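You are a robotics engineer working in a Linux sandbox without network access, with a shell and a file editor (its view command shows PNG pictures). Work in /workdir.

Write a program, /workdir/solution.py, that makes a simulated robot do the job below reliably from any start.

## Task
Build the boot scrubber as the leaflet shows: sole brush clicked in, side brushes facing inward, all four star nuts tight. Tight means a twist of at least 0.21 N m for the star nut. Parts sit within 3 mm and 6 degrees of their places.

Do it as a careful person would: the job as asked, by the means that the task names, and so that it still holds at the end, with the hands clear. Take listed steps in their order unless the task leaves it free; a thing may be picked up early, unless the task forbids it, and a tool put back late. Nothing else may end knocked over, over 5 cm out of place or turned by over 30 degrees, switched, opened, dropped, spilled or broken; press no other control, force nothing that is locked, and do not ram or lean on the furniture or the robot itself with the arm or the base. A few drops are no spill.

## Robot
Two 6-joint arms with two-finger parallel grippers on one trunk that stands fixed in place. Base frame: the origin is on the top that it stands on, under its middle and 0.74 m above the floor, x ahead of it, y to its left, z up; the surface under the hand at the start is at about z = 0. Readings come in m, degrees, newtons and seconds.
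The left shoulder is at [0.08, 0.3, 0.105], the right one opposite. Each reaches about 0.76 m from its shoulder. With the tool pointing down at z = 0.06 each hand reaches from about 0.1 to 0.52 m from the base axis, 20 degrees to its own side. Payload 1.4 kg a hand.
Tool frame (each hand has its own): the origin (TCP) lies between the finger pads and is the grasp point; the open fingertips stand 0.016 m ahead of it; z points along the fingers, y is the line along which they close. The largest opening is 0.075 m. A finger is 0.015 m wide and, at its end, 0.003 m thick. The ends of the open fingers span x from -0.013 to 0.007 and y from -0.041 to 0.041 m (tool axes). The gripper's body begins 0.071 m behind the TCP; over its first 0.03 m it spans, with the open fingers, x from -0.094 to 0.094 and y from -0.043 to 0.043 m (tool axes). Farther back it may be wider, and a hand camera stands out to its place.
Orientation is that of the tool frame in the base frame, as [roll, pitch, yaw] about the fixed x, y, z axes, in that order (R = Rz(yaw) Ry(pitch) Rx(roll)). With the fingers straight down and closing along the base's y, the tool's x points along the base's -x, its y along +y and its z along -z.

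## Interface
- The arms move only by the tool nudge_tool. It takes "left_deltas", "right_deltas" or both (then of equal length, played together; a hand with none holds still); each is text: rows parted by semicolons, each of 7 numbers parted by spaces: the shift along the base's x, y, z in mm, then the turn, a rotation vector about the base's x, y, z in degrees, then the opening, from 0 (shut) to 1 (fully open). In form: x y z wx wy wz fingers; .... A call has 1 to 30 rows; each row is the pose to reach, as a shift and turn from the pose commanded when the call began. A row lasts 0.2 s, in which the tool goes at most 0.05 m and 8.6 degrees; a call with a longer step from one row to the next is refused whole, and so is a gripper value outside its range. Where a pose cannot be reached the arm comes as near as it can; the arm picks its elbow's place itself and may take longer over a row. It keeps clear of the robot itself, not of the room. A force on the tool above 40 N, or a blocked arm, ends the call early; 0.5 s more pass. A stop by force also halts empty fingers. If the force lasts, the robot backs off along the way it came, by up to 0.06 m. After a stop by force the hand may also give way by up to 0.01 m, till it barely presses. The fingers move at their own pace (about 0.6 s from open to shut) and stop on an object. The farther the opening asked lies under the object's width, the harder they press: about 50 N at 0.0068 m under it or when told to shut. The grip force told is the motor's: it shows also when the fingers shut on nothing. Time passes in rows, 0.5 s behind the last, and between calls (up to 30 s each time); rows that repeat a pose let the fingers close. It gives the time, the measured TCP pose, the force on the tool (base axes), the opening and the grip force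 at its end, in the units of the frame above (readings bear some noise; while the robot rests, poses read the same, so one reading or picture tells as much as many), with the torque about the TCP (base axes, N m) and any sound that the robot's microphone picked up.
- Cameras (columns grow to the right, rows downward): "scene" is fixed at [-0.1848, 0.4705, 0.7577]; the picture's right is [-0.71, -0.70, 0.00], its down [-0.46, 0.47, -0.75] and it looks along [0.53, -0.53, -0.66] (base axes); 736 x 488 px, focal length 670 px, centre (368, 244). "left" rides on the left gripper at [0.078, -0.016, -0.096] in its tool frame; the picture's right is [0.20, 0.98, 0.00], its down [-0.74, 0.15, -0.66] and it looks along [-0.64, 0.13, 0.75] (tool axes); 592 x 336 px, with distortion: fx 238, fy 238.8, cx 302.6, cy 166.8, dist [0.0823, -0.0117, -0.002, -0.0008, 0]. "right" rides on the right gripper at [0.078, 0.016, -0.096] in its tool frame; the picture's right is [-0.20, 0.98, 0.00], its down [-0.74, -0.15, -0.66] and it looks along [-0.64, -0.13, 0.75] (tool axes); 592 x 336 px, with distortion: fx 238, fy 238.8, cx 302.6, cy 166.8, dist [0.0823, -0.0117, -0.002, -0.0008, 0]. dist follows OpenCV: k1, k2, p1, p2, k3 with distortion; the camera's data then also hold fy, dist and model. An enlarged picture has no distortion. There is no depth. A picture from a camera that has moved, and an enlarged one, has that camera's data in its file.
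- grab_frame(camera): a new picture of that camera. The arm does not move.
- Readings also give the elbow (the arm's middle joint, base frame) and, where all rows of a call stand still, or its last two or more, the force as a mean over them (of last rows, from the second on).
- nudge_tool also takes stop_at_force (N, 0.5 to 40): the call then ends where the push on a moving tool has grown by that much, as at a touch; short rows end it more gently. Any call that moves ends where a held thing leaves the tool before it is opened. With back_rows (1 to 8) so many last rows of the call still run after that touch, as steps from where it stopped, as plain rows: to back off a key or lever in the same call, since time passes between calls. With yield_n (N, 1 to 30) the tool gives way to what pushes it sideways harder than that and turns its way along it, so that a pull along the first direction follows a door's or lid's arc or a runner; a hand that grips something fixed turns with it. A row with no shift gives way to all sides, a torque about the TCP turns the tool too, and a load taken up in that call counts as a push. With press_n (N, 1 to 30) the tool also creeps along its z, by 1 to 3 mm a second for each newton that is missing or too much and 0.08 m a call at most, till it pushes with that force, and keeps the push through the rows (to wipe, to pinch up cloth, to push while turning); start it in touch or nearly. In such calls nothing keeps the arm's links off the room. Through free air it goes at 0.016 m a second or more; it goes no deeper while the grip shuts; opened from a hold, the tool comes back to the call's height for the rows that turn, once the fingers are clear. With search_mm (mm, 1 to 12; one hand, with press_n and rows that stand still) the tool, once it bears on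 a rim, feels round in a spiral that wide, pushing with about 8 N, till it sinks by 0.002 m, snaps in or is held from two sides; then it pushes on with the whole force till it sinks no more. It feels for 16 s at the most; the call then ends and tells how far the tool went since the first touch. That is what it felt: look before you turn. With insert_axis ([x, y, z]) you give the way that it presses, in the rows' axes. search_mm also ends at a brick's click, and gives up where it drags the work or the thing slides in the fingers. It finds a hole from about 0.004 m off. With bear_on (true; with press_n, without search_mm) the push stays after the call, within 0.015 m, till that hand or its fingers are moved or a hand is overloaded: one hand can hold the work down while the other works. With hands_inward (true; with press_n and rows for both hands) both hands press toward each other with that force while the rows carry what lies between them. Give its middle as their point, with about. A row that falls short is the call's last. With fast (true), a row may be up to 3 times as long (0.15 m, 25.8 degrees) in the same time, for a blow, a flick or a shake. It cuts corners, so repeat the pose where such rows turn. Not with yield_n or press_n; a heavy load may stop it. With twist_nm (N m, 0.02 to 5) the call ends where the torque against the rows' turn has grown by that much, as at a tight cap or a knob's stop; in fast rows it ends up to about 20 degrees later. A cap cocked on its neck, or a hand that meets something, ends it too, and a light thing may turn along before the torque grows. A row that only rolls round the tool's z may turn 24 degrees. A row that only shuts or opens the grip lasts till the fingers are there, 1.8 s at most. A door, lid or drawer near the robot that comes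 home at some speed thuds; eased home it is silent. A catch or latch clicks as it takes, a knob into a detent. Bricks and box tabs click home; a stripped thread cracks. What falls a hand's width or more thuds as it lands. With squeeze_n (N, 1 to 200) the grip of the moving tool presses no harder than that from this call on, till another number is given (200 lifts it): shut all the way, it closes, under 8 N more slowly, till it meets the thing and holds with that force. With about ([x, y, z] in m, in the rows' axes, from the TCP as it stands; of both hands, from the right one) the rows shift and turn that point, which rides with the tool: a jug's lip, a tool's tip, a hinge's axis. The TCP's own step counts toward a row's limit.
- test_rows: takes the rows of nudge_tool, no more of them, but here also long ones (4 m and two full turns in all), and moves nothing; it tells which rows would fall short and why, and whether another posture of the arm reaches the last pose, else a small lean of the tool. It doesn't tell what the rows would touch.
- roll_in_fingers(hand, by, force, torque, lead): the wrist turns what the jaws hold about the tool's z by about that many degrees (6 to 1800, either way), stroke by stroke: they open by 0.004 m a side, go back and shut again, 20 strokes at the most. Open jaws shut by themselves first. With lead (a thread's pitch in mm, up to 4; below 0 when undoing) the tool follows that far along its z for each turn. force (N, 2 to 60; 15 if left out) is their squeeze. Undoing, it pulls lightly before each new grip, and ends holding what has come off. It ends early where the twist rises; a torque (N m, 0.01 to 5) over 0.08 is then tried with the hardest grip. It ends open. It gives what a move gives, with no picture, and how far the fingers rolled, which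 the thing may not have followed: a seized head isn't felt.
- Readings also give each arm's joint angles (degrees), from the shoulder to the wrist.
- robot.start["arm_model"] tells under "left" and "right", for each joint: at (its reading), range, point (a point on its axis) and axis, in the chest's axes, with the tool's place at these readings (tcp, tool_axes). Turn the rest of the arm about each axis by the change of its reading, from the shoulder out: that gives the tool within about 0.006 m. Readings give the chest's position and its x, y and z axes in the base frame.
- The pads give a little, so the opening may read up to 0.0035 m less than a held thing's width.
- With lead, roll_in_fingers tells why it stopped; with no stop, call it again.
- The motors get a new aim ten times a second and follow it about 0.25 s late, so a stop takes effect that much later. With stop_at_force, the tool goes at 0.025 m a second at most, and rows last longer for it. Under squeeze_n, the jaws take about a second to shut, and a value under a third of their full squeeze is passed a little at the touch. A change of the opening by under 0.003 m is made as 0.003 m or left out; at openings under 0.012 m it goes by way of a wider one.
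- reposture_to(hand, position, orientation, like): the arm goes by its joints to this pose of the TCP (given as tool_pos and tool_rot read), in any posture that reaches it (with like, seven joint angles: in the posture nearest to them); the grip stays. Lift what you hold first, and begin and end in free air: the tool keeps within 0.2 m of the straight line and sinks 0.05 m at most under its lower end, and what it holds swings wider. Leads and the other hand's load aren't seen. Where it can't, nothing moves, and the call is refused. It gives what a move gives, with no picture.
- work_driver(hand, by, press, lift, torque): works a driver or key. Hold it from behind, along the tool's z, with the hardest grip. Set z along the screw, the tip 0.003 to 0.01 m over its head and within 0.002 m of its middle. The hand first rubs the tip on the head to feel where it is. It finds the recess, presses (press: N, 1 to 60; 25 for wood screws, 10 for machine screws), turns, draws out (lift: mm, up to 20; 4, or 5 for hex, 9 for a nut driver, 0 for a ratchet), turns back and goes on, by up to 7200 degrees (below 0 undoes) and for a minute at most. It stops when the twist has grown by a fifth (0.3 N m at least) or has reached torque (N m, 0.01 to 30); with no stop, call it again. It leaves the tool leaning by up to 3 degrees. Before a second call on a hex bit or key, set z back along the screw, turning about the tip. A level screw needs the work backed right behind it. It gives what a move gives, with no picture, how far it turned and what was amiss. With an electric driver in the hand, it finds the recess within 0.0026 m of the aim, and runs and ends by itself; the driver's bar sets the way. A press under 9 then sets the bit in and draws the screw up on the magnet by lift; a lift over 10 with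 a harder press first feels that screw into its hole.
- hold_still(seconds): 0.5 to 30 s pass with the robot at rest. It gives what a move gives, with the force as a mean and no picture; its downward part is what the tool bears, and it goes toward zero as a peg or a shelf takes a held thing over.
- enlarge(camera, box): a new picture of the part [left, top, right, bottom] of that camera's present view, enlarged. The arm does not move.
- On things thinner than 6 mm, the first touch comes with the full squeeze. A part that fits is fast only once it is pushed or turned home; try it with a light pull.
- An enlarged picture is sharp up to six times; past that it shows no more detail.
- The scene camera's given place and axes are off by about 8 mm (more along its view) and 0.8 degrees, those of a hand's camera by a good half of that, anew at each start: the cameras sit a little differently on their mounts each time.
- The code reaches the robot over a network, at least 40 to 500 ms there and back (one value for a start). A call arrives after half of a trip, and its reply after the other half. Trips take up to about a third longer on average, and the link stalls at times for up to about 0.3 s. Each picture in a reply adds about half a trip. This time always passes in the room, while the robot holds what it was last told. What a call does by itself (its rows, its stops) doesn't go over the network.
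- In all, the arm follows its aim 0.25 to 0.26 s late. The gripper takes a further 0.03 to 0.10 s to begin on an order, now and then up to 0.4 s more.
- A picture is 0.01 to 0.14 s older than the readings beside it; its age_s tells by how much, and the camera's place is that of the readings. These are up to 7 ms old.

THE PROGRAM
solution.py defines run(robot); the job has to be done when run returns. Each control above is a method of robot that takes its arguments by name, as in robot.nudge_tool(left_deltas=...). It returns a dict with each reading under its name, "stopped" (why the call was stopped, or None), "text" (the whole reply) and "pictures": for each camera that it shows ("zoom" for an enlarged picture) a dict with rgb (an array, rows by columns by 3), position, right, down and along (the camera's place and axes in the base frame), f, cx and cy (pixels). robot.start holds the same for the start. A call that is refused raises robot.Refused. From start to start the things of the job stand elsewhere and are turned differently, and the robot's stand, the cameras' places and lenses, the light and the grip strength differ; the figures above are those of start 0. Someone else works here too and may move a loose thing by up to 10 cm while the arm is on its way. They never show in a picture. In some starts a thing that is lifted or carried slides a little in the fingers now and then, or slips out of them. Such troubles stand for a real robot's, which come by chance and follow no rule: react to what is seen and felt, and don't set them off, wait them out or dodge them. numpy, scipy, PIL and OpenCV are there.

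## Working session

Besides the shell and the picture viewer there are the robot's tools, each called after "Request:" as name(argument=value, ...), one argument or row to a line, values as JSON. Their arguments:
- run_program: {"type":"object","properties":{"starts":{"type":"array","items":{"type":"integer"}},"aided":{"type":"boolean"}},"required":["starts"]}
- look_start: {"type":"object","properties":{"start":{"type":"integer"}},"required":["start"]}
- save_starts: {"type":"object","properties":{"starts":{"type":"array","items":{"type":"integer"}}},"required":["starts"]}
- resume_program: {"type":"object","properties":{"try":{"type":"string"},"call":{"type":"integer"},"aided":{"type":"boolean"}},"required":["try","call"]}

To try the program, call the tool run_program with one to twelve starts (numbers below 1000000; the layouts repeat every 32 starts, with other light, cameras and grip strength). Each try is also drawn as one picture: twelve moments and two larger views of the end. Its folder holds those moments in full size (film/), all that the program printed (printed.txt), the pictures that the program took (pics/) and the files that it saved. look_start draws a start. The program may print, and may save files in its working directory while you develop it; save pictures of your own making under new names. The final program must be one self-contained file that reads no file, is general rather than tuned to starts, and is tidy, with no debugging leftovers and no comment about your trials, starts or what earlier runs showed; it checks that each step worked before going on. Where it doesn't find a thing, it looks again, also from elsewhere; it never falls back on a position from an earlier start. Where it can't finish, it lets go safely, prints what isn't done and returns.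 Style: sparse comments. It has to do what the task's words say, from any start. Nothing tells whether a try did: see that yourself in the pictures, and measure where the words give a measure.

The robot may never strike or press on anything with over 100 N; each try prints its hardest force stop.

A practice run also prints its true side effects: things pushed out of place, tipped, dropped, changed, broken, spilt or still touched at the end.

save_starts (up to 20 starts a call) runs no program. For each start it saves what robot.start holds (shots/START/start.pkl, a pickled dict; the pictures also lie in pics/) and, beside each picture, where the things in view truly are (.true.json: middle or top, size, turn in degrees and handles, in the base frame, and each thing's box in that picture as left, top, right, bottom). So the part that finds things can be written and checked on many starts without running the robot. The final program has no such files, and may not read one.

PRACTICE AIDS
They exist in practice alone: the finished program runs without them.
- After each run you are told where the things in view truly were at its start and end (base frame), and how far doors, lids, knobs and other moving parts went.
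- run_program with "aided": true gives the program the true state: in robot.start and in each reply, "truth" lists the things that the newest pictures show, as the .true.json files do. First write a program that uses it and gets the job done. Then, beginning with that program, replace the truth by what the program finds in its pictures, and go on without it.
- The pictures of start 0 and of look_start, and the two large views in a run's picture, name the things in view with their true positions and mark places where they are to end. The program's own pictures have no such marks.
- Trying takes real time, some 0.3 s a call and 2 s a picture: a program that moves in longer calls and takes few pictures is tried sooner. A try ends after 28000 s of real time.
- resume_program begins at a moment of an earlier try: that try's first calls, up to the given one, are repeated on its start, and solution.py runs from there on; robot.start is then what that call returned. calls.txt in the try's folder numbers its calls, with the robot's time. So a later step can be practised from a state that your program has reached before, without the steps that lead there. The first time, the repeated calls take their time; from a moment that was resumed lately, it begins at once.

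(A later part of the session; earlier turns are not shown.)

```bash
cd /workdir && cat src/h_plan.py
```

```text
# ---------------------------------------------------------------- planning

HOVER = 0.06
ABOVE = 0.012
SKEW = {"scraper bar": 0.45}
Way = namedtuple("Way", "cost arm turn grip opening skew", defaults=[0, np.eye(4)])


def width_in(kind, grip):
    return np.ptp(SHAPES[kind].corners @ grip[:3, 1])


def hover(kind, G):
    return G @ pose(None, [0 if kind in ROUND else 0.025, 0, -HOVER])


def lifted(G, skew):
    return shifted(G, G[:3, :3] @ skew[:3, :3] @ G[2, :3] * 0.03)


def lying_grips(thing):
    """Tool poses on a part that doesn't stand upright, each with a cost."""
    middle = apply(thing.T, [0, 0, 0.0115]) if thing.kind == "nut" else thing.middle()
    floor, out = apply(thing.T, thing.shape.corners)[:, 2].min(), []
    for axis in [S[:3, 0] for S in turns(36 if thing.kind in ROUND else 4)] + [UP, -UP]:
        y, width = thing.T[:3, :3] @ axis, np.ptp(thing.shape.corners @ axis)
        for lean in range(-45, 51, 5) if abs(y[2]) < 0.2 and width < 0.06 else ():
            z = rot(y * lean * DEG) @ unit(y * y[2] - UP)
            R = np.c_[np.cross(y, z), y, z]
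            room = middle[2] - floor - 0.002 - 0.005 * abs(R[2, 0]) - (width / 2 + 0.007) * abs(y[2])
            past = min(room / -z[2], 0.0145)
            if past > 0.0035 or thing.kind not in ROUND:
                out.append((inv(thing.T) @ pose(R, middle + z * (past - 0.0145)), abs(lean) / 25 + 6 * abs(y[2])))
    return out


class Planner(Survey):
    def loose(self, kind):
        return [t for t in self.all_of(kind) if t.seat is None]

    def free_seats(self, kind):
        taken = [t.seat for t in self.all_of(kind)]
        return [k for k in range(len(SEATS[kind])) if k not in taken]

    def rate(self, arm, poses, opening, skip=(), more=()):
        """The cost of passing through these tool poses, by joint margins and clearance."""
        qs, room = [], 0.012
        for T in poses:
            qs.append(self.cal.joints(arm.hand, T))
            if margin(qs[-1]) < 1.5:
                return np.inf
        for q in qs:
            room = self.clearance(arm, q, opening, False, skip, more, room)
            if room < 0.001:
                return np.inf
        return 8 / min(map(margin, qs)) + 0.004 / room

    def rate_pick(self, arm, thing, grip, skew=np.eye(4)):
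        """The cost of taking a part with this grip, and the opening for it."""
        G, best = thing.T @ grip @ skew, (np.inf, 0)
        if margin(self.cal.joints(arm.hand, lifted(G, skew))) < 1:
            return best
        poses = G, backed(G, 0.02), backed(G, 0.045), hover(thing.kind, G)
        for k, extra in enumerate((0.024, 0.016, 0.01)):
            opening = min(width_in(thing.kind, grip) + extra, OPEN)
            best = min(best, (self.rate(arm, poses, opening, more=[thing]) + 0.7 * k + self.misgiving(arm, G), opening))
            if best[0] < 2:
                break
        return best

    def misgiving(self, arm, G):
        """An extra cost for tool poses like those at which something went wrong."""
        return sum(4 * np.exp(-(d / 0.03) ** 2 - (a / 0.35) ** 2) for d, a in (apart(G, T) for hand, T in self.mishaps if hand == arm.hand))

    def ways_to_pick(self, thing):
        """The ways to take a part as it lies, cheapest first."""
        up = FLIPS.get(thing.kind, np.eye(4)) if thing.T[2, 2] < 0 else np.eye(4)
        if (thing.T @ up)[2, 2] > 0.95:
            grips, likes = GRIPS[thing.kind], [up @ S for S in ALIKE[thing.kind]]
        else:
            grips, likes = lying_grips(thing), [np.eye(4)]
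        ways = []
        for arm in self.arms.values():
            for grip, cost in grips:
                more, opening, S = min(((*self.rate_pick(arm, thing, S @ grip), S) for S in likes), key=lambda o: o[0])
                if more < np.inf:
                    ways.append(Way(cost + more, arm, S, grip, opening))
        if grips and sum(way.cost < 6 for way in ways) < 3:
            ways += self.odd_ways(thing, [(S @ grip, cost) for S in likes for grip, cost in grips])
        return sorted(ways, key=lambda way: way.cost)

    def odd_ways(self, thing, grips):
        """Variations of the usual grips for a part that is far off or hemmed in. With a skew, the part turns to meet the pads."""
        ways, draw = [], self.rng.uniform
        for k in range(4000):
            arm, (grip, cost) = self.arms[HANDS[k % 2]], grips[self.rng.integers(len(grips))]
            G = thing.T @ pose(rz(draw(-0.25, 0.25) * (thing.kind in ROUND))) @ grip
            lengthwise = unit(np.cross(G[:3, 1], UP))
            shallow, along, tilt = draw(0, 0.007), draw(-0.012, 0.012) * (thing.kind not in ROUND), draw(-1, 1) * SKEW.get(thing.kind, 0.2)
            grip, skew = inv(thing.T) @ shifted(backed(G, shallow), lengthwise * along), pose(rot(lengthwise @ G[:3, :3] * tilt))
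            more, opening = self.rate_pick(arm, thing, grip, skew)
            if more < np.inf:
                ways.append(Way(cost + more + 1 + 300 * shallow + 60 * abs(along) + 12 * abs(tilt), arm, np.eye(4), grip, opening, skew))
            if len(ways) == 60:
                break
        return sorted(ways, key=lambda way: way.cost)[:15]

    def rate_seat(self, arm, thing, grip, place, lift):
        G, entry = self.frame.T @ place @ grip, ENTRY[thing.kind]
        low = shifted(G, UP * lift)
        poses = shifted(G, UP * (entry + ABOVE)), low, shifted(G, UP * (entry + lift) / 2), backed(low, 0.03)
        cost = self.rate(arm, poses, min(width_in(thing.kind, grip) + 0.01, OPEN), [thing])
        return cost + (self.misgiving(arm, G) + 100 * lift if cost < np.inf else 0)

    def best_place(self, arm, thing, grip, seat):
        """(cost, the part's pose on the frame, how high over that it is let go) for a part held this way."""
        kind, best = thing.kind, (np.inf, None, 0)
        for flip in [np.eye(4)] + [FLIPS[kind]] * (kind in FLIPS) if kind in FLIPS else [np.eye(4)]:
            for S in ALIKE[kind] if (flip @ grip)[2, 2] < 0.3 else ():
                place = SEATS[kind][seat] @ S @ flip
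                for lift in LIFTS.get(kind, [0]):
                    cost = self.rate_seat(arm, thing, grip, place, lift) if 100 * lift < best[0] else np.inf
                    if cost < best[0]:
                        best = cost, place, lift
        return best

    def direct_ways(self, thing, seats, known):
        """For each seat the cheapest (cost, way) that brings a part there in one go."""
        best = {seat: (np.inf, None) for seat in seats}
        for way in self.ways_to_pick(thing):
            for seat in seats:
                if way.cost + 0.5 < best[seat][0]:
                    key = way.arm.hand, way.grip.tobytes(), seat
                    if key not in known:
                        known[key] = self.best_place(way.arm, thing, way.grip, seat)[0]
                    best[seat] = min(best[seat], (way.cost + known[key], way), key=lambda o: o[0])
        return best

    def next_move(self, kind):
        """Shares the loose parts out among the free seats; gives the easiest (part, seat, way or None)."""
        things, seats, known = self.loose(kind), self.free_seats(kind), {}
        ways = [self.direct_ways(thing, seats, known) for thing in things]
        shares = [list(zip(range(len(things)), order)) for order in permutations(seats, len(things))]
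        share = min(shares, key=lambda share: sum(min(ways[k][seat][0], 50) for k, seat in share))
        k, seat = min(share, key=lambda pair: ways[pair[0]][pair[1]][0])
        return things[k], seat, ways[k][seat][1]

    def stations(self, thing):
        """Poses on bare table for putting a part down on its way, the handiest first."""
        P = level(0, 12).reshape(-1, 3)
        reach = np.sort([np.linalg.norm(P[:, :2] - BASE[h][:2], axis=1) for h in HANDS], 0)
        handy = np.abs(reach[0] - 0.33) + 0.4 * np.maximum(reach[1] - 0.42, 0) + self.rng.uniform(0, 0.06, len(P))
        others, out = [t for t in self.standing([thing])], []
        for at in P[np.argsort(handy)[:250]]:
            for tilt in (0, 90) if thing.kind in ROUND and abs(thing.T[2, 2]) < 0.95 or thing.kind == "nut" and thing.T[2, 2] < 0 else (0,):
                for yaw in self.rng.uniform(0, 2 * np.pi, 1 if thing.kind in ROUND else 3):
                    new = Thing(thing.kind, resting(thing.kind, rz(yaw) @ ry(tilt * DEG), at))
                    B, r = apply(new.T, BALLS[thing.kind][:, :3]), BALLS[thing.kind][:, 3]
                    if at[0] > 0.12 and all(shape.gap(apply(inv(T), B), r) > 0.025 for shape, T in [(GUARDED, np.eye(4))] + self.solids([thing])):
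                        out.append(new)
        return out[:150]

    def plan_detour(self, thing, seat, ways):
        """A way of holding a part, and a pose on the table from which it can be brought to its seat."""
        known, onward, kind = {}, {}, thing.kind
        likes = ALIKE[kind] + [S @ FLIPS[kind] for S in ALIKE[kind] if kind in FLIPS]
        self.things.remove(thing)
        best = np.inf, None, None
        for station in self.stations(thing):
            for way in ways:
                grips = [S @ way.grip for S in likes if (station.T @ S @ way.grip)[2, 2] < -0.5]
                cost, grip = min(((self.rate_pick(way.arm, station, grip)[0], grip) for grip in grips), key=lambda o: o[0], default=(np.inf, 0))
                if cost + way.cost + 1 < best[0]:
                    if station not in onward:
                        onward[station] = self.direct_ways(station, [seat], known)[seat][0]
                    total = cost + way.cost + onward[station]
                    if total < best[0]:
                        best = total, way, station.T @ grip @ inv(way.grip)
            if len(onward) > (6 if best[1] else 40):
                break
        self.things.append(thing)
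        return best[1:]

    def plan_strokes(self, seat):
        """The arm and its tool poses on a nut for the longest clockwise stroke."""
        best = -np.inf, None, None
        for arm in self.arms.values():
            for grip, cost in GRIPS["nut"]:
                poses = [SEATS["nut"][seat] @ S @ grip for S in turns(48)[::-1]]
                costs = [self.rate(arm, [self.frame.T @ G, shifted(self.frame.T @ G, UP * 0.02)], 0.046, self.all_of("nut")) for G in poses]
                for first in range(48):
                    count = next((n for n in range(30) if costs[(first + n) % 48] > 3.5), 30)
                    run = (poses + poses)[first:first + count]
                    worth = count - 3 * cost - (2 * self.misgiving(arm, self.frame.T @ run[0]) if run else 0)
                    if count > 5 and worth > best[0] and self.rate(arm, [backed(self.frame.T @ run[0], 0.045)], 0.046) < np.inf:
                        best = worth, arm, run
        return best[1:]
```

```bash
cd /workdir && cat src/i_job.py && cat dev/hooks.py
```

```text
# ---------------------------------------------------------------- the job

ORDER = ("sole brush", "scraper bar", "sleeve", "side brush", "nut")
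PITCH = 0.00125
TORQUE = 0.3


class Gone(Failed):
    """A thing isn't where it was thought to be."""

    def __init__(self, thing):
        super().__init__("the %s isn't where it was" % thing.kind)
        self.thing = thing


def spin_of(T):
    """How far a pose is turned about its z."""
    return pose(rz(yaw_of(T)))


class Job(Planner):
    def sight_thing(self, view, thing, sizes):
        """Fits a part in a view, near the pose that it is thought to have."""
        args = [view], thing.shape, thing.T, spread_about(thing.T, thing.shape.middle, sizes)
        spins = [np.r_[np.zeros(5), a] for a in ((0, 0.3, -0.3) if thing.kind == "nut" else (0,))]
        return max((best_fit(spins, *args, [r for r in (0.012, 0.008, 0.005, 0.003, 0.002, 0.001, 0.001) if r <= reach],
                             self.in_the_way(view, thing)) for reach in (0.012, 0.005)), key=lambda fit: fit.support)

    def sight_held(self, arm):
        """Finds how the part sits in the fingers; it may have slid between the pads."""
        thing, A = arm.held, adjoint(inv(arm.grasped))
        small = thing.kind in ROUND
        view = self.look(arm.hand, around(apply(arm.tool() @ arm.in_hand, thing.shape.middle), 0.035) if small else None)
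        spread = A @ np.diag([0.005, 0.0004, 0.006, 0.005, 0.08 if small else 0.04, 0.005]) ** 2 @ A.T
        spins = np.zeros((1, 6))
        if thing.kind == "nut":
            spread, spins = spread + np.diag([0.0006, 0.0006, 0, 0, 0, 0.4]) ** 2, np.outer([0, 0.3, -0.3], np.eye(6)[5])
        args = [view], thing.shape, view.tool @ arm.grasped, spread, [0.004, 0.003, 0.002, 0.001, 0.001]
        fit = best_fit(spins + untwist(inv(arm.grasped) @ arm.in_hand), *args)
        if fit.support < arm.sure - 0.06:
            slides = [A @ [x, 0, z, 0, turn, 0] for x in (-0.005, 0, 0.005) for z in (-0.005, 0, 0.005, 0.01, 0.015) for turn in (-0.08, 0, 0.08)]
            other = best_fit(np.array(slides) + spins[0] + fit.x * np.eye(6)[5] * small, *args)
            fit = other if other.support > fit.support + 0.03 else fit
            arm.sure = fit.support
        arm.in_hand = inv(view.tool) @ fit.T
        return fit

    def pick(self, thing, way):
        """Takes a part up; gives False if it lies so differently that the way has to be planned again."""
        arm, grip, was = way.arm, way.turn @ way.grip, thing.T
        self.park(self.other(arm))
        self.acting = arm, thing.T @ grip @ way.skew
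        self.travel(arm, hover(thing.kind, self.acting[1]))
        arm.grip(way.opening)
        view = self.look(arm.hand)
        for near in self.standing([thing]):
            if near.kind in COUNT and near.seat is None and near.shape.gap(apply(inv(near.T), thing.middle()[None]), np.zeros(1), 0.1) < 0.09:
                fit = self.sight_thing(view, near, [0.004, 0.004, 0.001, 0.005, 0.005, 0.02])
                near.T = fit.T if fit.support > 0.5 and near.kind != "board" else near.T
        if thing.kind in ROUND:
            view = self.look(arm.hand, around(thing.middle(), 0.04))
        tilt = 0.04 if thing.kind in ROUND else 0.005
        fit = self.sight_thing(view, thing, [0.008, 0.008, 0.0015, tilt, tilt, 0.3 if thing.kind == "nut" else 0.05])
        if fit.support < 0.4:
            raise Gone(thing)
        thing.T = fit.T
        if thing.kind in ROUND:
            grip = inv(spin_of(inv(was) @ thing.T)) @ grip
        cost, opening = self.rate_pick(arm, thing, grip, way.skew)
        G = thing.T @ grip @ way.skew
        if cost == np.inf or apart(G, self.acting[1])[0] > 0.012:
            return False
        arm.grip(opening) if opening != way.opening else None
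        arm.settle(backed(G, 0.045))
        arm.glide(G)
        arm.grip(0)
        if not max(width_in(thing.kind, grip) - 0.006, 0.001) < arm.width < width_in(thing.kind, grip) + 0.005:
            raise Gone(thing)
        arm.held, arm.in_hand = thing, inv(arm.tool()) @ G @ inv(grip)
        arm.in_hand[1, 3] = inv(grip)[1, 3]
        arm.grasped, arm.sure, arm.span = arm.in_hand.copy(), 1.0, arm.width
        arm.glide(lifted(arm.aimed(), way.skew))
        self.sight_held(arm)
        return True

    def fetch(self, kind):
        if not self.loose(kind):
            self.survey_again()
            raise Failed("no %s was to be found" % kind)
        thing, seat, way = self.next_move(kind)
        if way is None:
            way = self.plan_detour(thing, seat, self.ways_to_pick(thing))[0]
        if way is None:
            raise Gone(thing)
        thing.goal = seat
        if not self.pick(thing, way):
            raise Failed("the %s lies otherwise than it seemed" % kind)

    def let_go(self, arm, T):
        thing = arm.held
        arm.grip(arm.span + 0.014)
        thing.T, arm.held = T, None
        arm.glide(backed(arm.aimed(), 0.035), 0.008)

    def put_down(self, arm, T):
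        self.travel(arm, shifted(T, UP * 0.028) @ inv(arm.in_hand))
        self.sight_held(arm)
        arm.settle(shifted(T, UP * 0.02) @ inv(arm.in_hand), 0.003)
        arm.glide(shifted(T, -UP * 0.002) @ inv(arm.in_hand), 0.003)
        self.let_go(arm, T)

    def frame_seen(self, arm):
        """The frame's pose as a hand's camera has it now."""
        view = self.look(arm.hand)
        seen = self.sight_frame(view, 0.3)
        if seen is None:
            self.cal.loosen(0.006)
            seen = self.sight_frame(view, 0.4)
        if seen is None:
            raise Gone(self.frame)
        return seen

    def line_up(self, arm, place):
        """Brings the held part to rest just above its way in; gives the tool's pose with the part in its seat."""
        thing, F = arm.held, self.frame.T
        rise = UP * (ENTRY[thing.kind] + ABOVE)
        for _ in range(4):
            arm.settle(shifted(F @ place, rise) @ inv(arm.in_hand))
            F = self.frame_seen(arm)
            self.sight_held(arm)
            held = self.cal.tool(arm.hand, arm.sighted()) @ arm.in_hand
            if thing.kind in ROUND:
                place = place @ spin_of(inv(F @ place) @ held)
            d, a = apart(shifted(F @ place, rise), held)
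            if d < 0.0012 and a < (1.5 if thing.kind in ROUND else 0.5) * DEG:
                break
        return F @ place @ inv(arm.in_hand), place

    def short_of(self, arm, G):
        return arm.tool()[2, 3] - G[2, 3]

    def thread(self, arm, G, entry, lift):
        """Lowers the held part into its seat, feeling round where it catches."""
        for height in (entry - 0.01, (entry - 0.01 + lift) / 2, lift):
            low = shifted(G, UP * height)
            arm.glide(low, 0.002 if height == entry - 0.01 else 0.004)
            for size in (0.001, 0.004), (0.004, 0.007):
                if self.short_of(arm, low) > 0.0045:
                    arm.wiggle(low, *size)
            if self.short_of(arm, low) > 0.0045:
                raise Failed("the %s doesn't go in" % arm.held.kind)
            if height <= lift:
                return
        arm.push(low, 5)
        arm.push(low, 0)

    def snapped(self):
        sounds = " ".join(self.heard)
        return sounds.rfind("snap") > sounds.rfind("pop")

    def press(self, arm, G, forces):
        for force in forces:
            if not self.snapped():
                arm.push(G, force)
        arm.push(G, 0)

    def click_in(self, arm, G):
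        arm.glide(shifted(G, -UP * 0.004), 0.002)
        if self.short_of(arm, G) > 0.002:
            arm.wiggle(shifted(G, -UP * 0.006), 0.001, 0.004)
        self.press(arm, G, (10, 14, 18, 21))

    def press_home(self, thing):
        """Presses on the sole brush with shut fingers."""
        top = thing.T @ mm(0, 0, 46)
        options = [(self.rate(arm, [G, shifted(G, UP * 0.025)], 0, [thing]) + cost, arm, G) for arm in self.arms.values()
                   for grip, cost in grips(0, range(0, 41, 10), 0, 0, pad=14.5) for G in (top @ S @ grip for S in turns(12))]
        cost, arm, G = min(options, key=lambda o: o[0])
        if cost == np.inf:
            raise Failed("the sole brush can't be pressed home")
        self.park(self.other(arm))
        self.travel(arm, shifted(G, UP * 0.025))
        arm.grip(0)
        arm.settle(shifted(G, UP * 0.02), 0.003)
        arm.glide(G)
        self.press(arm, G, (8, 14, 19, 24, 28, 32))
        arm.glide(shifted(G, UP * 0.025))
        arm.grip(OPEN)

    def misfit(self, view, thing, F):
        """How far a part is seen to be from its place on the frame at F."""
        thing.T = F @ thing.place
        fit = self.sight_thing(view, thing, [0.002, 0.002, 0.006, 0.02, 0.02, 0.3 if thing.kind == "nut" else 0.02])
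        return np.linalg.norm(apply(fit.T, thing.shape.middle) - thing.middle()) if fit.support > 0.35 else np.inf

    def check_seated(self, arm, thing, within):
        view = self.look(arm.hand)
        F = self.sight_frame(view, 0.3)
        if self.misfit(view, thing, self.frame.T if F is None else F) > within:
            views = self.close_looks(thing.middle(), 0.04 if thing.kind in ROUND else 0.11, [thing])
            if np.median([self.misfit(view, thing, self.frame.T) for view in views]) > within + 0.002:
                raise Gone(thing)

    def deliver(self, arm):
        """Brings the held part to its seat, or else to the table for a better grip."""
        thing, grip = arm.held, inv(arm.in_hand)
        cost, place, lift = self.best_place(arm, thing, grip, thing.goal)
        if cost > 12:
            station = self.plan_detour(thing, thing.goal, [Way(0, arm, np.eye(4), grip)])[1]
            if station is not None:
                return self.put_down(arm, station)
        if cost == np.inf:
            raise Failed("the %s can't be brought to its place" % thing.kind)
        entry, G = ENTRY[thing.kind], self.frame.T @ place @ grip
        self.acting = arm, G
        if entry < 0.05 and thing.kind != "nut":
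            self.travel(arm, self.raised(arm, arm.joints(shifted(G, UP * entry)), 0.11 - entry))
            self.frame_seen(arm)
        self.travel(arm, shifted(self.frame.T @ place @ grip, UP * (entry + ABOVE)))
        G, place = self.line_up(arm, place)
        if self.rate_seat(arm, thing, inv(arm.in_hand), place, lift) == np.inf and cost < np.inf and apart(grip, inv(arm.in_hand))[0] > 0.003:
            raise Failed("the %s has slid in the fingers" % thing.kind)
        if thing.kind == "sole brush":
            self.click_in(arm, G)
        else:
            self.thread(arm, G, entry, lift)
        thing.seat, thing.place = thing.goal, shifted(place, UP * lift * (thing.kind == "nut"))
        self.let_go(arm, self.frame.T @ thing.place)
        self.cal.loosen(0.0005)
        self.check_seated(arm, thing, 0.003)

    def tighten(self, nut):
        """Screws a nut down stroke by stroke, till it resists at the height of its seat."""
        arm, run = self.plan_strokes(nut.seat)
        if arm is None:
            raise Failed("no hand can turn the nut")
        self.park(self.other(arm))
        self.acting = arm, self.frame.T @ run[0]

        def poses(F):
            return [shifted(F @ G, UP * (nut.place[2, 3] - SEATS["nut"][0][2, 3])) for G in run]

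        self.travel(arm, backed(poses(self.frame.T)[0], 0.045))
        arm.grip(0.046)
        F = self.frame_seen(arm)
        arm.settle(backed(poses(F)[0], 0.03))
        arm.glide(poses(F)[0])
        stalls = 0
        while nut.turned < 12 and stalls < 2:
            arm.grip(0)
            if not 0.024 < arm.width < 0.034:
                raise Gone(nut)
            turned, stalled = arm.screw(poses(F), TORQUE)
            stalls = stalls + 1 if stalled and (not stalls or turned < 30 * DEG) else int(stalled)
            nut.turned += turned / (2 * np.pi)
            nut.place[2, 3] = max(nut.place[2, 3] - PITCH * turned / (2 * np.pi), SEATS["nut"][0][2, 3] + 0.0005)
            arm.grip(0.046)
            arm.resync() if stalled else None
            arm.unwind(poses(F))
        arm.glide(backed(arm.aimed(), 0.035), 0.008)
        if stalls < 2:
            raise Gone(nut)
        nut.place[2, 3] = SEATS["nut"][0][2, 3]
        self.check_seated(arm, nut, 0.003)
        nut.tight = True

    def pending(self):
        """The next step in the leaflet's order, as (what isn't done, how to do it)."""
        for arm in self.arms.values():
            if arm.held:
                return lambda: self.deliver(arm)
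        for kind in ORDER:
            for thing in self.all_of(kind):
                if thing.seat is not None and kind == "sole brush" and not self.snapped():
                    return lambda: self.press_home(thing)
                if thing.seat is not None and kind == "nut" and not thing.tight:
                    return lambda: self.tighten(thing)
            if self.free_seats(kind):
                return lambda: self.fetch(kind)

    def back_off(self, arm):
        """Gets a hand clear of whatever it touches; notes a part that has left it."""
        arm.grip(arm.opening)
        lost = arm.held if arm.held and arm.width < max(arm.span - 0.005, 0.001) else None
        if lost:
            lost.T, arm.held = arm.tool() @ arm.in_hand, None
        if arm.held:
            over = footprint(self.frame, arm.tool()[:3, 3], 0.02)
            top = (PLATE / 1000 + ENTRY[arm.held.kind] + ABOVE) if over else 0
            rise = max(SEATS[arm.held.kind][0][2, 3] - PLATE / 1000 + top - (arm.tool() @ arm.in_hand)[2, 3], 0.01)
            moves = [shifted(arm.aimed(), UP * rise)]
        else:
            arm.grip(max(arm.opening, arm.width + 0.014))
            moves = [backed(arm.aimed(), 0.04), shifted(arm.aimed(), UP * 0.03)] if self.clearance(arm, arm.q) < 0.015 else []
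        for T in moves:
            try:
                arm.glide(T)
                break
            except Failed:
                pass
        return lost

    def recover(self, why):
        if self.acting:
            self.mishaps.append((self.acting[0].hand, self.acting[1]))
        gone = [self.back_off(self.acting[0])] if self.acting else []
        self.acting = None
        for thing in {getattr(why, "thing", None), *gone} - {None}:
            if thing is self.frame:
                for arm in self.arms.values():
                    self.park(arm)
                self.locate_frame()
            else:
                self.things.remove(thing)
                self.survey_again(thing.middle())

    def build(self):
        self.survey()
        troubles = 0
        while self.pending():
            try:
                self.pending()()
            except Failed as why:
                troubles += 1
                if troubles > 20:
                    raise
                self.recover(why)

    def leave(self):
        for arm in self.arms.values():
            self.park(arm)

    def undone(self):
        out = ["%d %s not in place" % (len(self.free_seats(kind)), kind) for kind in ORDER if self.free_seats(kind)]
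        out += [] if self.snapped() else ["the sole brush isn't clicked in"]
        loose = 4 - sum(nut.tight for nut in self.all_of("nut"))
        return out + ["%d nut not tight" % loose] * bool(loose)


def run(robot):
    job = Job(robot)
    try:
        job.build()
    except Failed as why:
        print("Stopped:", why)
    job.leave()
    print("Not done: " + "; ".join(job.undone()) if job.undone() else "The boot scrubber is built.")


# ======== dev only
import pickle, time, os, builtins
np.set_printoptions(precision=2,suppress=True,linewidth=200)
_out=open('out.txt','w');_t=[0];_c=[0];_k=[0];os.makedirs('o',exist_ok=True)
def print(*a,**k): builtins.print('%d|%d'%(_c[0],_t[0]),*a,file=_out,flush=True)
class Logged:
    def __init__(s,r): s.r=r;s.start=r.start;s.Refused=r.Refused;s.truth=r.start.get('truth');s.last=r.start
    def __getattr__(s,name):
        def f(**k):
            r=getattr(s.r,name)(**k);_c[0]+=1;_t[0]=r.get('time_s',_t[0]);s.last=r
            if 'truth' in r: s.truth=r['truth']
            for a in r:
                if 'reach' in a or 'sound' in a or 'hear' in a or 'twist' in a: print('   !',a,r[a])
            if r.get('stopped'): print('   ! stopped',r['stopped'])
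            return r
        return f
def v6(T): x=untwist(T);return np.r_[x[:3]*1000,x[3:]/DEG]
def overlay(view,items,tag):
    sc=1.5;im=cv2.resize(view.rgb[:,:,::-1],None,fx=sc,fy=sc,interpolation=cv2.INTER_CUBIC)
    for shape,T,hides in items:
        e=edge_profiles(view,shape,T,3,hides)
        for u in ([] if e is None else e['uv']):
            u=np.round((u+.5)*sc-.5).astype(int);im[u[1],u[0]]=(0,0,255);im[u[1],u[0]+1]=(0,255,255)
    _k[0]+=1;name='o/%03d_%s.jpg'%(_c[0],tag.replace(' ',''));cv2.imwrite(name,im,[1,88])
def wrapm(cls,name,after):
    f=getattr(cls,name)
    def g(s,*a,**k):
        t=time.process_time();r=f(s,*a,**k);after(s,r,time.process_time()-t,*a,**k);return r
    setattr(cls,name,g)
_fits=[]
wrapm(Fit,'__init__',lambda s,r,dt,*a,**k:_fits.append(s) or (len(_fits)>50 and _fits.pop(0)))
def _sf(s,r,dt,view,*a,**k):
    f=_fits[-1];print(' frame',view.name,'sup %.2f'%f.support,f.count,'x',np.r_[f.x[:3]*1000,f.x[3:]/DEG],'sd',np.sqrt(np.diag(f.cov))[:3]*1000,'' if r is not None else 'REJECTED')
    overlay(view,[(s.frame.shape,r if r is not None else f.T,s.in_the_way(view,s.frame))],'frame')
wrapm(Cell,'sight_frame',_sf)
_views=[]
wrapm(Cell,'look',lambda s,r,dt,*a,**k:setattr(r,'call',_c[0]) or _views.append(r) or (len(_views)>5 and _views.pop(0)))
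def _st(s,f,dt,view,thing,*a,**k):
    print(' thing',thing.kind,'sup %.2f'%f.support,f.count,'x',np.r_[f.x[:3]*1000,f.x[3:]/DEG]);overlay(view,[(thing.shape,f.T,s.in_the_way(view,thing))],thing.kind)
wrapm(Job,'sight_thing',_st)
def _sh(s,f,dt,arm):
    print(' held sup %.2f'%f.support,f.count,'x',np.r_[f.x[:3]*1000,f.x[3:]/DEG],'cpu %.1f'%dt);overlay(_views[-1],[(arm.held.shape,f.T,())],'held')
wrapm(Job,'sight_held',_sh)
def show(arm,tag=''):
    print(' ',tag,arm.hand,'at',arm.tool()[:3,3]*1000,'err',(arm.tool()[:3,3]-arm.aimed()[:3,3])*1000,'dq',(arm.q-arm.aim)/DEG,'F',arm.force,'M',arm.reply[arm.hand+'_ft_torque'],'w %.1f'%(arm.width*1000))
wrapm(Survey,'find_frame',lambda s,r,dt,v:print('find_frame',v.name,r,[round(f.support,2) for f in _fits[-4:]]))
wrapm(Survey,'cover',lambda s,r,dt,*a:print('cover cpu %.1f'%dt))
for _n in('settle','glide','grip','push','wiggle'): wrapm(Arm,_n,lambda s,r,dt,*a,_n=_n,**k:show(s,_n+(' %g'%a[1] if _n=='push' else '')))
def _lean(G): return np.arccos(-G[2,2].clip(-1,1))/DEG*(1 if G[2,0]<0 else -1)
def _way(t,w): return w and '%s cost %.1f lean %.0f skew %.0f open %.0f'%(w.arm.hand,w.cost,_lean(t.T@w.turn@w.grip),np.linalg.norm(rotvec(w.skew[:3,:3]))/DEG,w.opening*1000)
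wrapm(Job,'next_move',lambda s,r,dt,k:print('PLAN',k,r[0].middle()*1000,'tilt %.0f'%(np.arccos(r[0].T[2,2].clip(-1,1))/DEG),'seat',r[1],_way(r[0],r[2]),'cpu %.1f'%dt))
wrapm(Job,'plan_detour',lambda s,r,dt,t,*a:print('DETOUR',t.kind,_way(t,r[0]),r[1] is not None and r[1][:3,3]*1000,'cpu %.1f'%dt))
wrapm(Job,'plan_strokes',lambda s,r,dt,k:print('STROKES',k,r[0] and (r[0].hand,len(r[1]),round(_lean(r[1][0]))),'cpu %.1f'%dt))
wrapm(Job,'misfit',lambda s,r,dt,v,t,F:print('MISFIT',t.kind,'%.1f'%(r*1000)))
wrapm(Arm,'screw',lambda s,r,dt,*a:show(s,'SCREW %.0f %s lag %.1f'%(r[0]/DEG,r[1],yaw_of(s.tool()@inv(s.aimed()))/DEG)))
def before(cls,name,fn):
    f=getattr(cls,name)
    def g(s,*a,**k): fn(s,*a,**k);return f(s,*a,**k)
    setattr(cls,name,g)
before(Job,'adopt',lambda s,kind,found,need:print('ADOPT',kind,need,' '.join('%.2f(%.0f,%.0f,@%.0f)'%(v,*apply(T,SHAPES[kind].middle)[:2]*1000,np.arccos(T[2,2].clip(-1,1))/DEG) for v,T in sorted(found,key=lambda f:-f[0])[:COUNT[kind]+2])))
before(Job,'recover',lambda s,why:print('TROUBLE',why))
for _n in('fetch','deliver','tighten','press_home'): before(Job,_n,lambda s,*a,_n=_n:(print('STEP',_n,'cpu %.0f'%time.process_time()),dump(s)))
before(Job,'survey_again',lambda s,*a:(print('STEP survey_again',a),dump(s)))
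wrapm(Job,'survey_again',lambda s,r,dt,*a:dump(s))
wrapm(Cell,'route',lambda s,r,dt,*a:(r is None or dt>1) and print('  route',r and len(r),'cpu %.1f'%dt))
wrapm(Cell,'calibrate',lambda s,r,dt,arm,*a:print('cal',arm.hand,s.cal.errors(arm.hand)*np.r_[[57.3]*6,[1000]*6,[57.3]*7],'frame',s.cal.x[:3]*[1000,1000,57.3],'cpu %.1f'%dt))
NAMES={'scrubber frame':'frame','spacer sleeve':'sleeve','star nut':'nut','slotted stand':'stand','long peg board':'board'}
def from_truth(job):
    job.robot.grab_frame(camera='scene');job.things=[]
    for t in job.robot.truth:
        kind=NAMES.get(t['name'],t['name']);T=pose(rz(t['yaw']*DEG),[*t['centre'][:2],t['foot_top_z'][0]])
        if kind=='frame': job.frame.T=T;job.cal.loosen(0,T)
        elif kind=='leaflet': job.things+=[Thing(kind,T@mm(0,-96.5,0)),Thing('wall',T@mm(0,100,0))]
        elif kind in SHAPES: job.things.append(Thing(kind,T))
def tell(job,name):
    job.robot.grab_frame(camera='scene');tr=job.robot.truth
    f=[t for t in tr if t['name']=='scrubber frame'][0];F=pose(rz(job.cal.x[2]),[*f['centre'][:2],0])
    print('TRUTH frame',f['centre'],f['yaw'],[(apply(inv(F),t['centre'])*1000,t['yaw']-f['yaw'],t['tilt'],t['foot_top_z']) for t in tr if NAMES.get(t['name'],t['name'])==name and np.linalg.norm(apply(inv(F),t['centre'])[:2])<.16])
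wrapm(Cell,'sight_fingers',lambda s,f,dt,arm:print('fingers',arm.hand,'sup %.2f'%f.support,v6(f.T)))
ARMKEYS='aim sent opening in_hand grasped sure span'.split()
def dump(job):
    d=dict(cal=job.cal.__dict__,frame=job.frame.T,things=[{k:v for k,v in t.__dict__.items() if k!='shape'} for t in job.things],gains=job.gains,views=[dict(call=v.call,name=v.name,q=v.q,arms=v.arms) for v in job.views],leash=job.leash,snap=job.snapped(),mishaps=job.mishaps,
      arms={h:dict({k:getattr(a,k,None) for k in ARMKEYS},held=a.held and job.things.index(a.held)) for h,a in job.arms.items()})
    pickle.dump(d,open('state_%d.pkl'%_c[0],'wb'))
def restore(robot,blob):
    import base64,zlib
    d=pickle.loads(zlib.decompress(base64.b64decode(blob)))
    start=dict(robot.hold_still(seconds=.5));start['pictures']={c:robot.grab_frame(camera=c)['pictures'][c] for c in('scene','left','right')}
    robot.start=start;job=Job(robot);job.cal.__dict__.update(d['cal']);job.frame.T=d['frame'];job.gains=d['gains'];job.leash=d.get('leash',9);job.heard.append('snap'*d['snap']);job.mishaps=d['mishaps']
    for t in d['things']: job.things.append(Thing(t['kind'],t['T']));job.things[-1].__dict__.update(t)
    for h,a in job.arms.items(): a.__dict__.update(d['arms'][h]);a.held=None if a.held is None else job.things[a.held]
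    return job
_run=run
def run(robot):
    import traceback
    robot=Logged(robot)
    try:
        if 'BLOB' in globals():
            job=restore(robot,BLOB)
            if 'resumed' in globals(): resumed(job)
            else: job.survey=lambda:None;job.build();job.leave();print('END',job.undone())
        elif 'work' in globals(): work(Job(robot))
        else: _run(robot)
    except Exception: print('CRASH',traceback.format_exc())
    import resource;print('CPU %.0f s, %.0f MB'%(time.process_time(),resource.getrusage(resource.RUSAGE_SELF).ru_maxrss/1024))
```

```bash
cd /workdir && cat dev/lib.py dev/state.sh && ls runs | tail -8 && grep -nE "STEP|TROUBLE|PLAN|DETOUR|MISFIT|STROKES|REJECTED|CRASH|Stopped|Not done|built" runs/022_start6/out.txt | cut -c1-170
```

```text
import json,glob,pickle,os,sys,time
for _f in sorted(glob.glob('/workdir/src/*.py')): exec(compile(open(_f).read(),_f,'exec'))
np.set_printoptions(precision=2,suppress=True,linewidth=200)
def v6(T): x=untwist(T);return np.r_[x[:3]*1000,x[3:]/DEG]
def loadpic(f):
    p=json.load(open(f[:-4]+'.json'));p['rgb']=cv2.imread(f)[:,:,::-1].copy();return p
def start_of(n): return pickle.load(open(f'/workdir/shots/{n}/start.pkl','rb'))
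def truth_of(n): return json.load(open(f'/workdir/shots/{n%32}/pics/000_scene.true.json'))['things']
def draw(view,items,scale=1.5,im=None,colour=(0,0,255)):
    if im is None: im=cv2.resize(view.rgb[:,:,::-1],None,fx=scale,fy=scale,interpolation=cv2.INTER_CUBIC)
    for shape,T,*h in items:
        e=edge_profiles(view,shape,T,3,h[0] if h else ())
        for u in ([] if e is None else e['uv']):
            u=np.round((u+.5)*scale-.5).astype(int);im[u[1]:u[1]+2,u[0]:u[0]+2]=colour
    return im
def save(name,ims,cols):
    ims=list(ims);h=max(x.shape[0] for x in ims);w=max(x.shape[1] for x in ims)
    ims=[np.pad(x,((0,h-x.shape[0]),(0,w-x.shape[1]),(0,0))) for x in ims]
    while len(ims)%cols: ims.append(np.zeros_like(ims[0]))
    cv2.imwrite(f'/workdir/dev/v/{name}.png',np.vstack([np.hstack(ims[i:i+cols]) for i in range(0,len(ims),cols)]))
def pics_by_call(run):
    calls=[l.split() for l in open(f'/workdir/runs/{run}/calls.txt')]
    calls=[int(c[0]) for c in calls if len(c)>3 and c[3] in('grab_frame','enlarge')]
    files=[f for f in sorted(glob.glob(f'/workdir/runs/{run}/pics/*.png'),key=lambda f:int(os.path.basename(f).split('_')[0])) if not os.path.basename(f).startswith('000')]
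    assert len(calls)==len(files),(len(calls),len(files));return dict(zip(calls,files))
def gains_of(run): return {h:grey_balance(loadpic(f'/workdir/runs/{run}/pics/000_{h}.png')['rgb']) for h in('left','right','scene')}
def label(im,t): cv2.putText(im,t,(4,16),0,.55,(0,0,0),3);cv2.putText(im,t,(4,16),0,.55,(0,255,255),1);return im
NAMES={'scrubber frame':'frame','spacer sleeve':'sleeve','star nut':'nut','slotted stand':'stand','long peg board':'board'}
def upgrade(c):
    if len(c['x'])==43:
        c=dict(c);keep=np.r_[0:26,28:45];x=np.zeros(47);x[keep]=c['x'];cov=np.eye(47)*1e-6;cov[np.ix_(keep,keep)]=c['cov'];c.update(x=x,mean=x.copy(),cov=cov,prior=np.linalg.inv(cov),sightings=[])
    return c
def load_job(run,which=-1):
    f=sorted(glob.glob(f'/workdir/runs/{run}/state_*.pkl'),key=lambda f:int(f.split('_')[-1][:-4]))[which] if which<1 else f'/workdir/runs/{run}/state_{which}.pkl'
    d=pickle.load(open(f,'rb'));n=int(run.split('start')[1])
    class R:
        start=start_of(n%32);Refused=KeyError
    R.start['pictures']={h:loadpic(f'/workdir/runs/{run}/pics/000_{h}.png') for h in('left','right','scene')}
    job=Job(R);job.cal.__dict__.update(upgrade(d['cal']));job.frame.T=d['frame'];job.n=n;job.leash=d['leash'];job.pics=pics_by_call(run)
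    for t in d['things']: job.things.append(Thing(t['kind'],t['T']));job.things[-1].__dict__.update(t)
    for h,a in job.arms.items(): a.__dict__.update(d['arms'][h]);a.held=None if a.held is None else job.things[a.held];a.q=a.aim
    for v in d['views']:
        view=View(loadpic(job.pics[v['call']]),job.gains[v['name']]);view.__dict__.update(v);job.place_view(view);job.expose(view);job.views.append(view)
    return job
def true_things(job):
    tr=truth_of(job.n);f=[t for t in tr if t['name']=='scrubber frame'][0];d=job.frame.T[:2,3]-f['centre'][:2];out=[]
    for t in tr:
        k=NAMES.get(t['name'],t['name']);T=pose(rz(t['yaw']*DEG),[*(t['centre'][:2]+d),t['foot_top_z'][0]])
        out.append(Thing(k,T@mm(0,-96.5,0) if k=='leaflet' else T));out[-1].tilt=t['tilt'];out[-1].centre=np.r_[t['centre'][:2]+d,t['centre'][2]]
    return out
RUNS21=[os.path.basename(r) for r in sorted(glob.glob('/workdir/runs/021_*'))]
def recal(job,verbose=False):
    fresh=Calibration(job.robot.start);fresh.mount=job.cal.mount;fresh.x[:3]=job.cal.x[:3]
    for k in(18,37): fresh.cov[k:k+6,k:k+6]=np.diag(np.r_[0.0002, 0.0002, 0.0006, [0.08 * DEG] * 3] ** 2)
    fresh.settle();job.cal.__dict__.update(fresh.__dict__);job.frame.T=job.cal.place();res=[]
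    for v in sorted(job.views,key=lambda v:v.name!='scene'):
        job.place_view(v)
        if sightliness(v,apply(job.frame.T,[[x,y,.016] for x in(-.1,0,.1) for y in(-.1,0,.1)])).astype(bool).sum()>5: res.append(v.name[0]+'-+'[job.sight_frame(v) is not None])
    for v in job.views: job.place_view(v)
    if verbose: print(' '.join(res))
def cached(run):
    job=load_job(run);f=f'/tmp/cal_{run}.pkl'
    if not os.path.exists(f): recal(job,True);pickle.dump(job.cal.__dict__,open(f,'wb'))
    job.cal.__dict__.update(pickle.load(open(f,'rb')));job.frame.T=job.cal.place()
    for v in job.views: job.place_view(v)
    return job

def tied(run):
    job=cached(run);job.things=[Thing(*t) for t in pickle.load(open(f'/tmp/big_{run}.pkl','rb'))];f=f'/tmp/tie_{run}.pkl'
    if not os.path.exists(f):
        t=time.time();job.tie_views();print('tie %.1fs'%(time.time()-t));pickle.dump((job.cal.__dict__,[t.T for t in job.things]),open(f,'wb'))
    d,Ts=pickle.load(open(f,'rb'));job.cal.__dict__.update(d);job.frame.T=job.cal.place()
    for t,T in zip(job.things,Ts): t.T=T
    for v in job.views: job.place_view(v)
    return job
#!/bin/bash
# dev/state.sh run call -> dev/blob.py
python3 -c "import zlib,base64;print('BLOB=%r'%base64.b64encode(zlib.compress(open('/workdir/runs/$1/state_$2.pkl','rb').read())))" > /workdir/dev/blob.py
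021_start31
021_start4
021_start6
021_start7
022_start14
022_start3
022_start31
022_start6
35:87|152 STEP fetch cpu 28
36:87|152 PLAN sole brush [258.66 257.83  23.  ] tilt 0 seat 0 left cost 2.3 lean -10 skew 0 open 75 cpu 0.7
45:97|179 STEP deliver cpu 29
60:113|208 MISFIT sole brush 4.1
62:122|220 MISFIT sole brush 3.4
64:122|220 MISFIT sole brush 2.3
66:122|220 MISFIT sole brush 4.6
67:122|220 STEP press_home cpu 31
78:134|250 STEP fetch cpu 31
79:134|250 PLAN scraper bar [464.85 306.3   30.39] tilt 0 seat 0 left cost 1.9 lean 10 skew 0 open 29 cpu 0.0
88:145|280 STEP deliver cpu 32
109:166|310 MISFIT scraper bar 4.0
111:175|323 MISFIT scraper bar 1.0
113:175|323 MISFIT scraper bar 1.3
115:175|323 MISFIT scraper bar 0.6
116:175|323 STEP fetch cpu 33
117:175|323 PLAN sleeve [409.84 202.66  18.48] tilt 0 seat 3 left cost 0.9 lean 30 skew 0 open 42 cpu 1.2
128:186|346 STEP deliver cpu 35
145:202|375 MISFIT sleeve 0.9
146:202|375 STEP fetch cpu 36
147:202|375 PLAN sleeve [470.52 142.54  18.96] tilt 1 seat 1 left cost 0.9 lean 31 skew 0 open 42 cpu 0.7
159:212|394 STEP deliver cpu 37
170:223|418 MISFIT sleeve 0.3
171:223|418 STEP fetch cpu 38
172:223|418 PLAN sleeve [ 592.72 -257.44   19.73] tilt 0 seat 0 right cost 1.3 lean 40 skew 0 open 42 cpu 0.4
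182:236|449 STEP deliver cpu 39
198:253|483 TROUBLE the sleeve doesn't go in
201:255|486 STEP deliver cpu 39
221:274|516 MISFIT sleeve 1.0
222:274|516 STEP fetch cpu 40
223:274|516 PLAN sleeve [533.11 149.35  19.35] tilt 0 seat 2 left cost 1.3 lean 40 skew 0 open 42 cpu 0.2
233:285|539 STEP deliver cpu 41
247:298|563 MISFIT sleeve 1.2
248:298|563 STEP fetch cpu 41
249:298|563 PLAN side brush [306.6  402.83  21.77] tilt 0 seat 1 left cost 1.1 lean 20 skew 0 open 75 cpu 0.1
258:306|582 STEP deliver cpu 42
269:316|601 MISFIT side brush 2.1
270:316|601 STEP fetch cpu 43
271:316|601 PLAN side brush [ 203.04 -289.64   22.  ] tilt 0 seat 0 right cost 1.1 lean 10 skew 0 open 75 cpu 0.0
279:325|625 STEP deliver cpu 43
281:328|633  frame right sup 0.20 75 x [ 0.16  0.31 -0.05  0.02  0.    0.05] sd [0.59 0.67 0.41] REJECTED
282:328|633  frame right sup 0.22 72 x [ 0.02 -1.86  0.01 -0.   -0.   -0.74] sd [2.25 3.46 0.45] REJECTED
283:328|633 TROUBLE the frame isn't where it was
287:333|641 STEP deliver cpu 45
289:336|650  frame right sup 0.29 76 x [-0.04  0.15 -0.08  0.01  0.01  0.02] sd [0.51 0.56 0.4 ] REJECTED
290:336|650  frame right sup 0.24 72 x [-0.21 -2.37  0.01 -0.   -0.   -0.9 ] sd [1.97 3.28 0.44] REJECTED
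291:336|650 TROUBLE the frame isn't where it was
295:341|658 STEP deliver cpu 46
297:344|667  frame right sup 0.24 76 x [ 0.15  0.23 -0.02  0.01 -0.    0.04] sd [0.49 0.59 0.38] REJECTED
298:344|667  frame right sup 0.24 72 x [ 0.2  -2.21 -0.   -0.   -0.   -0.78] sd [1.91 3.19 0.44] REJECTED
299:344|667 TROUBLE the frame isn't where it was
303:349|675 STEP deliver cpu 47
304:349|675 DETOUR side brush right cost 0.0 lean 10 skew 0 open 0 [ 306. -294.   -0.] cpu 0.4
310:355|690 STEP fetch cpu 47
311:355|690 PLAN side brush [ 306. -294.   22.] tilt 0 seat 0 right cost 1.9 lean 40 skew 0 open 75 cpu 0.0
319:363|704 STEP deliver cpu 48
321:368|718  frame right sup 0.21 80 x [-0.23 -0.29  0.11 -0.02 -0.01 -0.06] sd [0.5  0.53 0.38] REJECTED
322:368|718  frame right sup 0.29 77 x [-0.91 -1.01  0.07 -0.01 -0.01  0.08] sd [1.34 3.59 0.42] REJECTED
323:368|718 TROUBLE the frame isn't where it was
327:373|726 STEP deliver cpu 49
329:376|736  frame right sup 0.22 82 x [ 0.03  0.04 -0.02  0.    0.    0.01] sd [0.5  0.5  0.37] REJECTED
330:376|736  frame right sup 0.16 84 x [-0.92 -1.7   0.03 -0.   -0.   -0.69] sd [2.92 3.75 0.48] REJECTED
331:376|736 TROUBLE the frame isn't where it was
335:381|744 STEP deliver cpu 50
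337:386|760  frame right sup 0.16 66 x [-0.05 -0.06  0.01 -0.   -0.   -0.01] sd [0.63 0.57 0.37] REJECTED
338:386|760  frame right sup 0.26 69 x [-0.93 -0.2  -0.04  0.    0.01 -0.2 ] sd [2.61 3.72 0.46] REJECTED
339:386|760 TROUBLE the frame isn't where it was
343:391|768 STEP deliver cpu 52
344:391|768 DETOUR side brush right cost 0.0 lean 40 skew 0 open 0 [198. 174.  -0.] cpu 0.5
350:399|794 STEP fetch cpu 53
351:399|794 PLAN side brush [198. 174.  22.] tilt 0 seat 0 left cost 2.6 lean 40 skew 0 open 75 cpu 0.1
359:410|822 STEP deliver cpu 54
379:430|856 MISFIT side brush 1.4
380:430|856 STEP fetch cpu 55
381:430|856 PLAN nut [ 421.51 -202.59    8.77] tilt 0 seat 1 right cost 0.8 lean 15 skew 0 open 55 cpu 1.3
391:442|885 STEP deliver cpu 57
403:453|903 MISFIT nut 1.3
404:453|903 STEP tighten cpu 58
405:453|903 STROKES 1 ('right', 30, 5) cpu 0.6
451:518|1092 MISFIT nut 0.9
452:518|1092 STEP fetch cpu 59
453:518|1092 PLAN nut [ 393.72 -425.14    9.78] tilt 0 seat 0 right cost 0.8 lean 15 skew 0 open 55 cpu 0.8
462:529|1115 STEP deliver cpu 61
471:538|1133 MISFIT nut 1.7
472:538|1133 STEP tighten cpu 62
473:538|1133 STROKES 0 ('right', 21, 10) cpu 0.5
531:609|1330 MISFIT nut 1.4
532:609|1330 STEP fetch cpu 63
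533:609|1330 PLAN nut [ 578.36 -365.4    10.56] tilt 0 seat 3 right cost 1.2 lean 25 skew 0 open 55 cpu 0.6
543:620|1352 STEP deliver cpu 65
555:633|1380 MISFIT nut 1.2
556:633|1380 STEP tighten cpu 66
557:633|1380 STROKES 3 ('left', 30, 0) cpu 0.9
603:700|1578 MISFIT nut 1.0
604:700|1578 STEP fetch cpu 68
605:700|1578 PLAN nut [547.49 -70.02   8.74] tilt 0 seat 2 right cost 1.3 lean 25 skew 0 open 55 cpu 0.2
615:713|1608 STEP deliver cpu 70
628:729|1637  frame right sup 0.00 6 x [ 0. -0.  0. -0. -0.  0.] sd [0.85 0.87 0.43] REJECTED
630:729|1637 MISFIT nut 1.2
631:729|1637 STEP tighten cpu 70
632:729|1637 STROKES 2 ('left', 30, 0) cpu 0.6
678:796|1834 MISFIT nut 1.2
679:797|1838 The boot scrubber is built.
```

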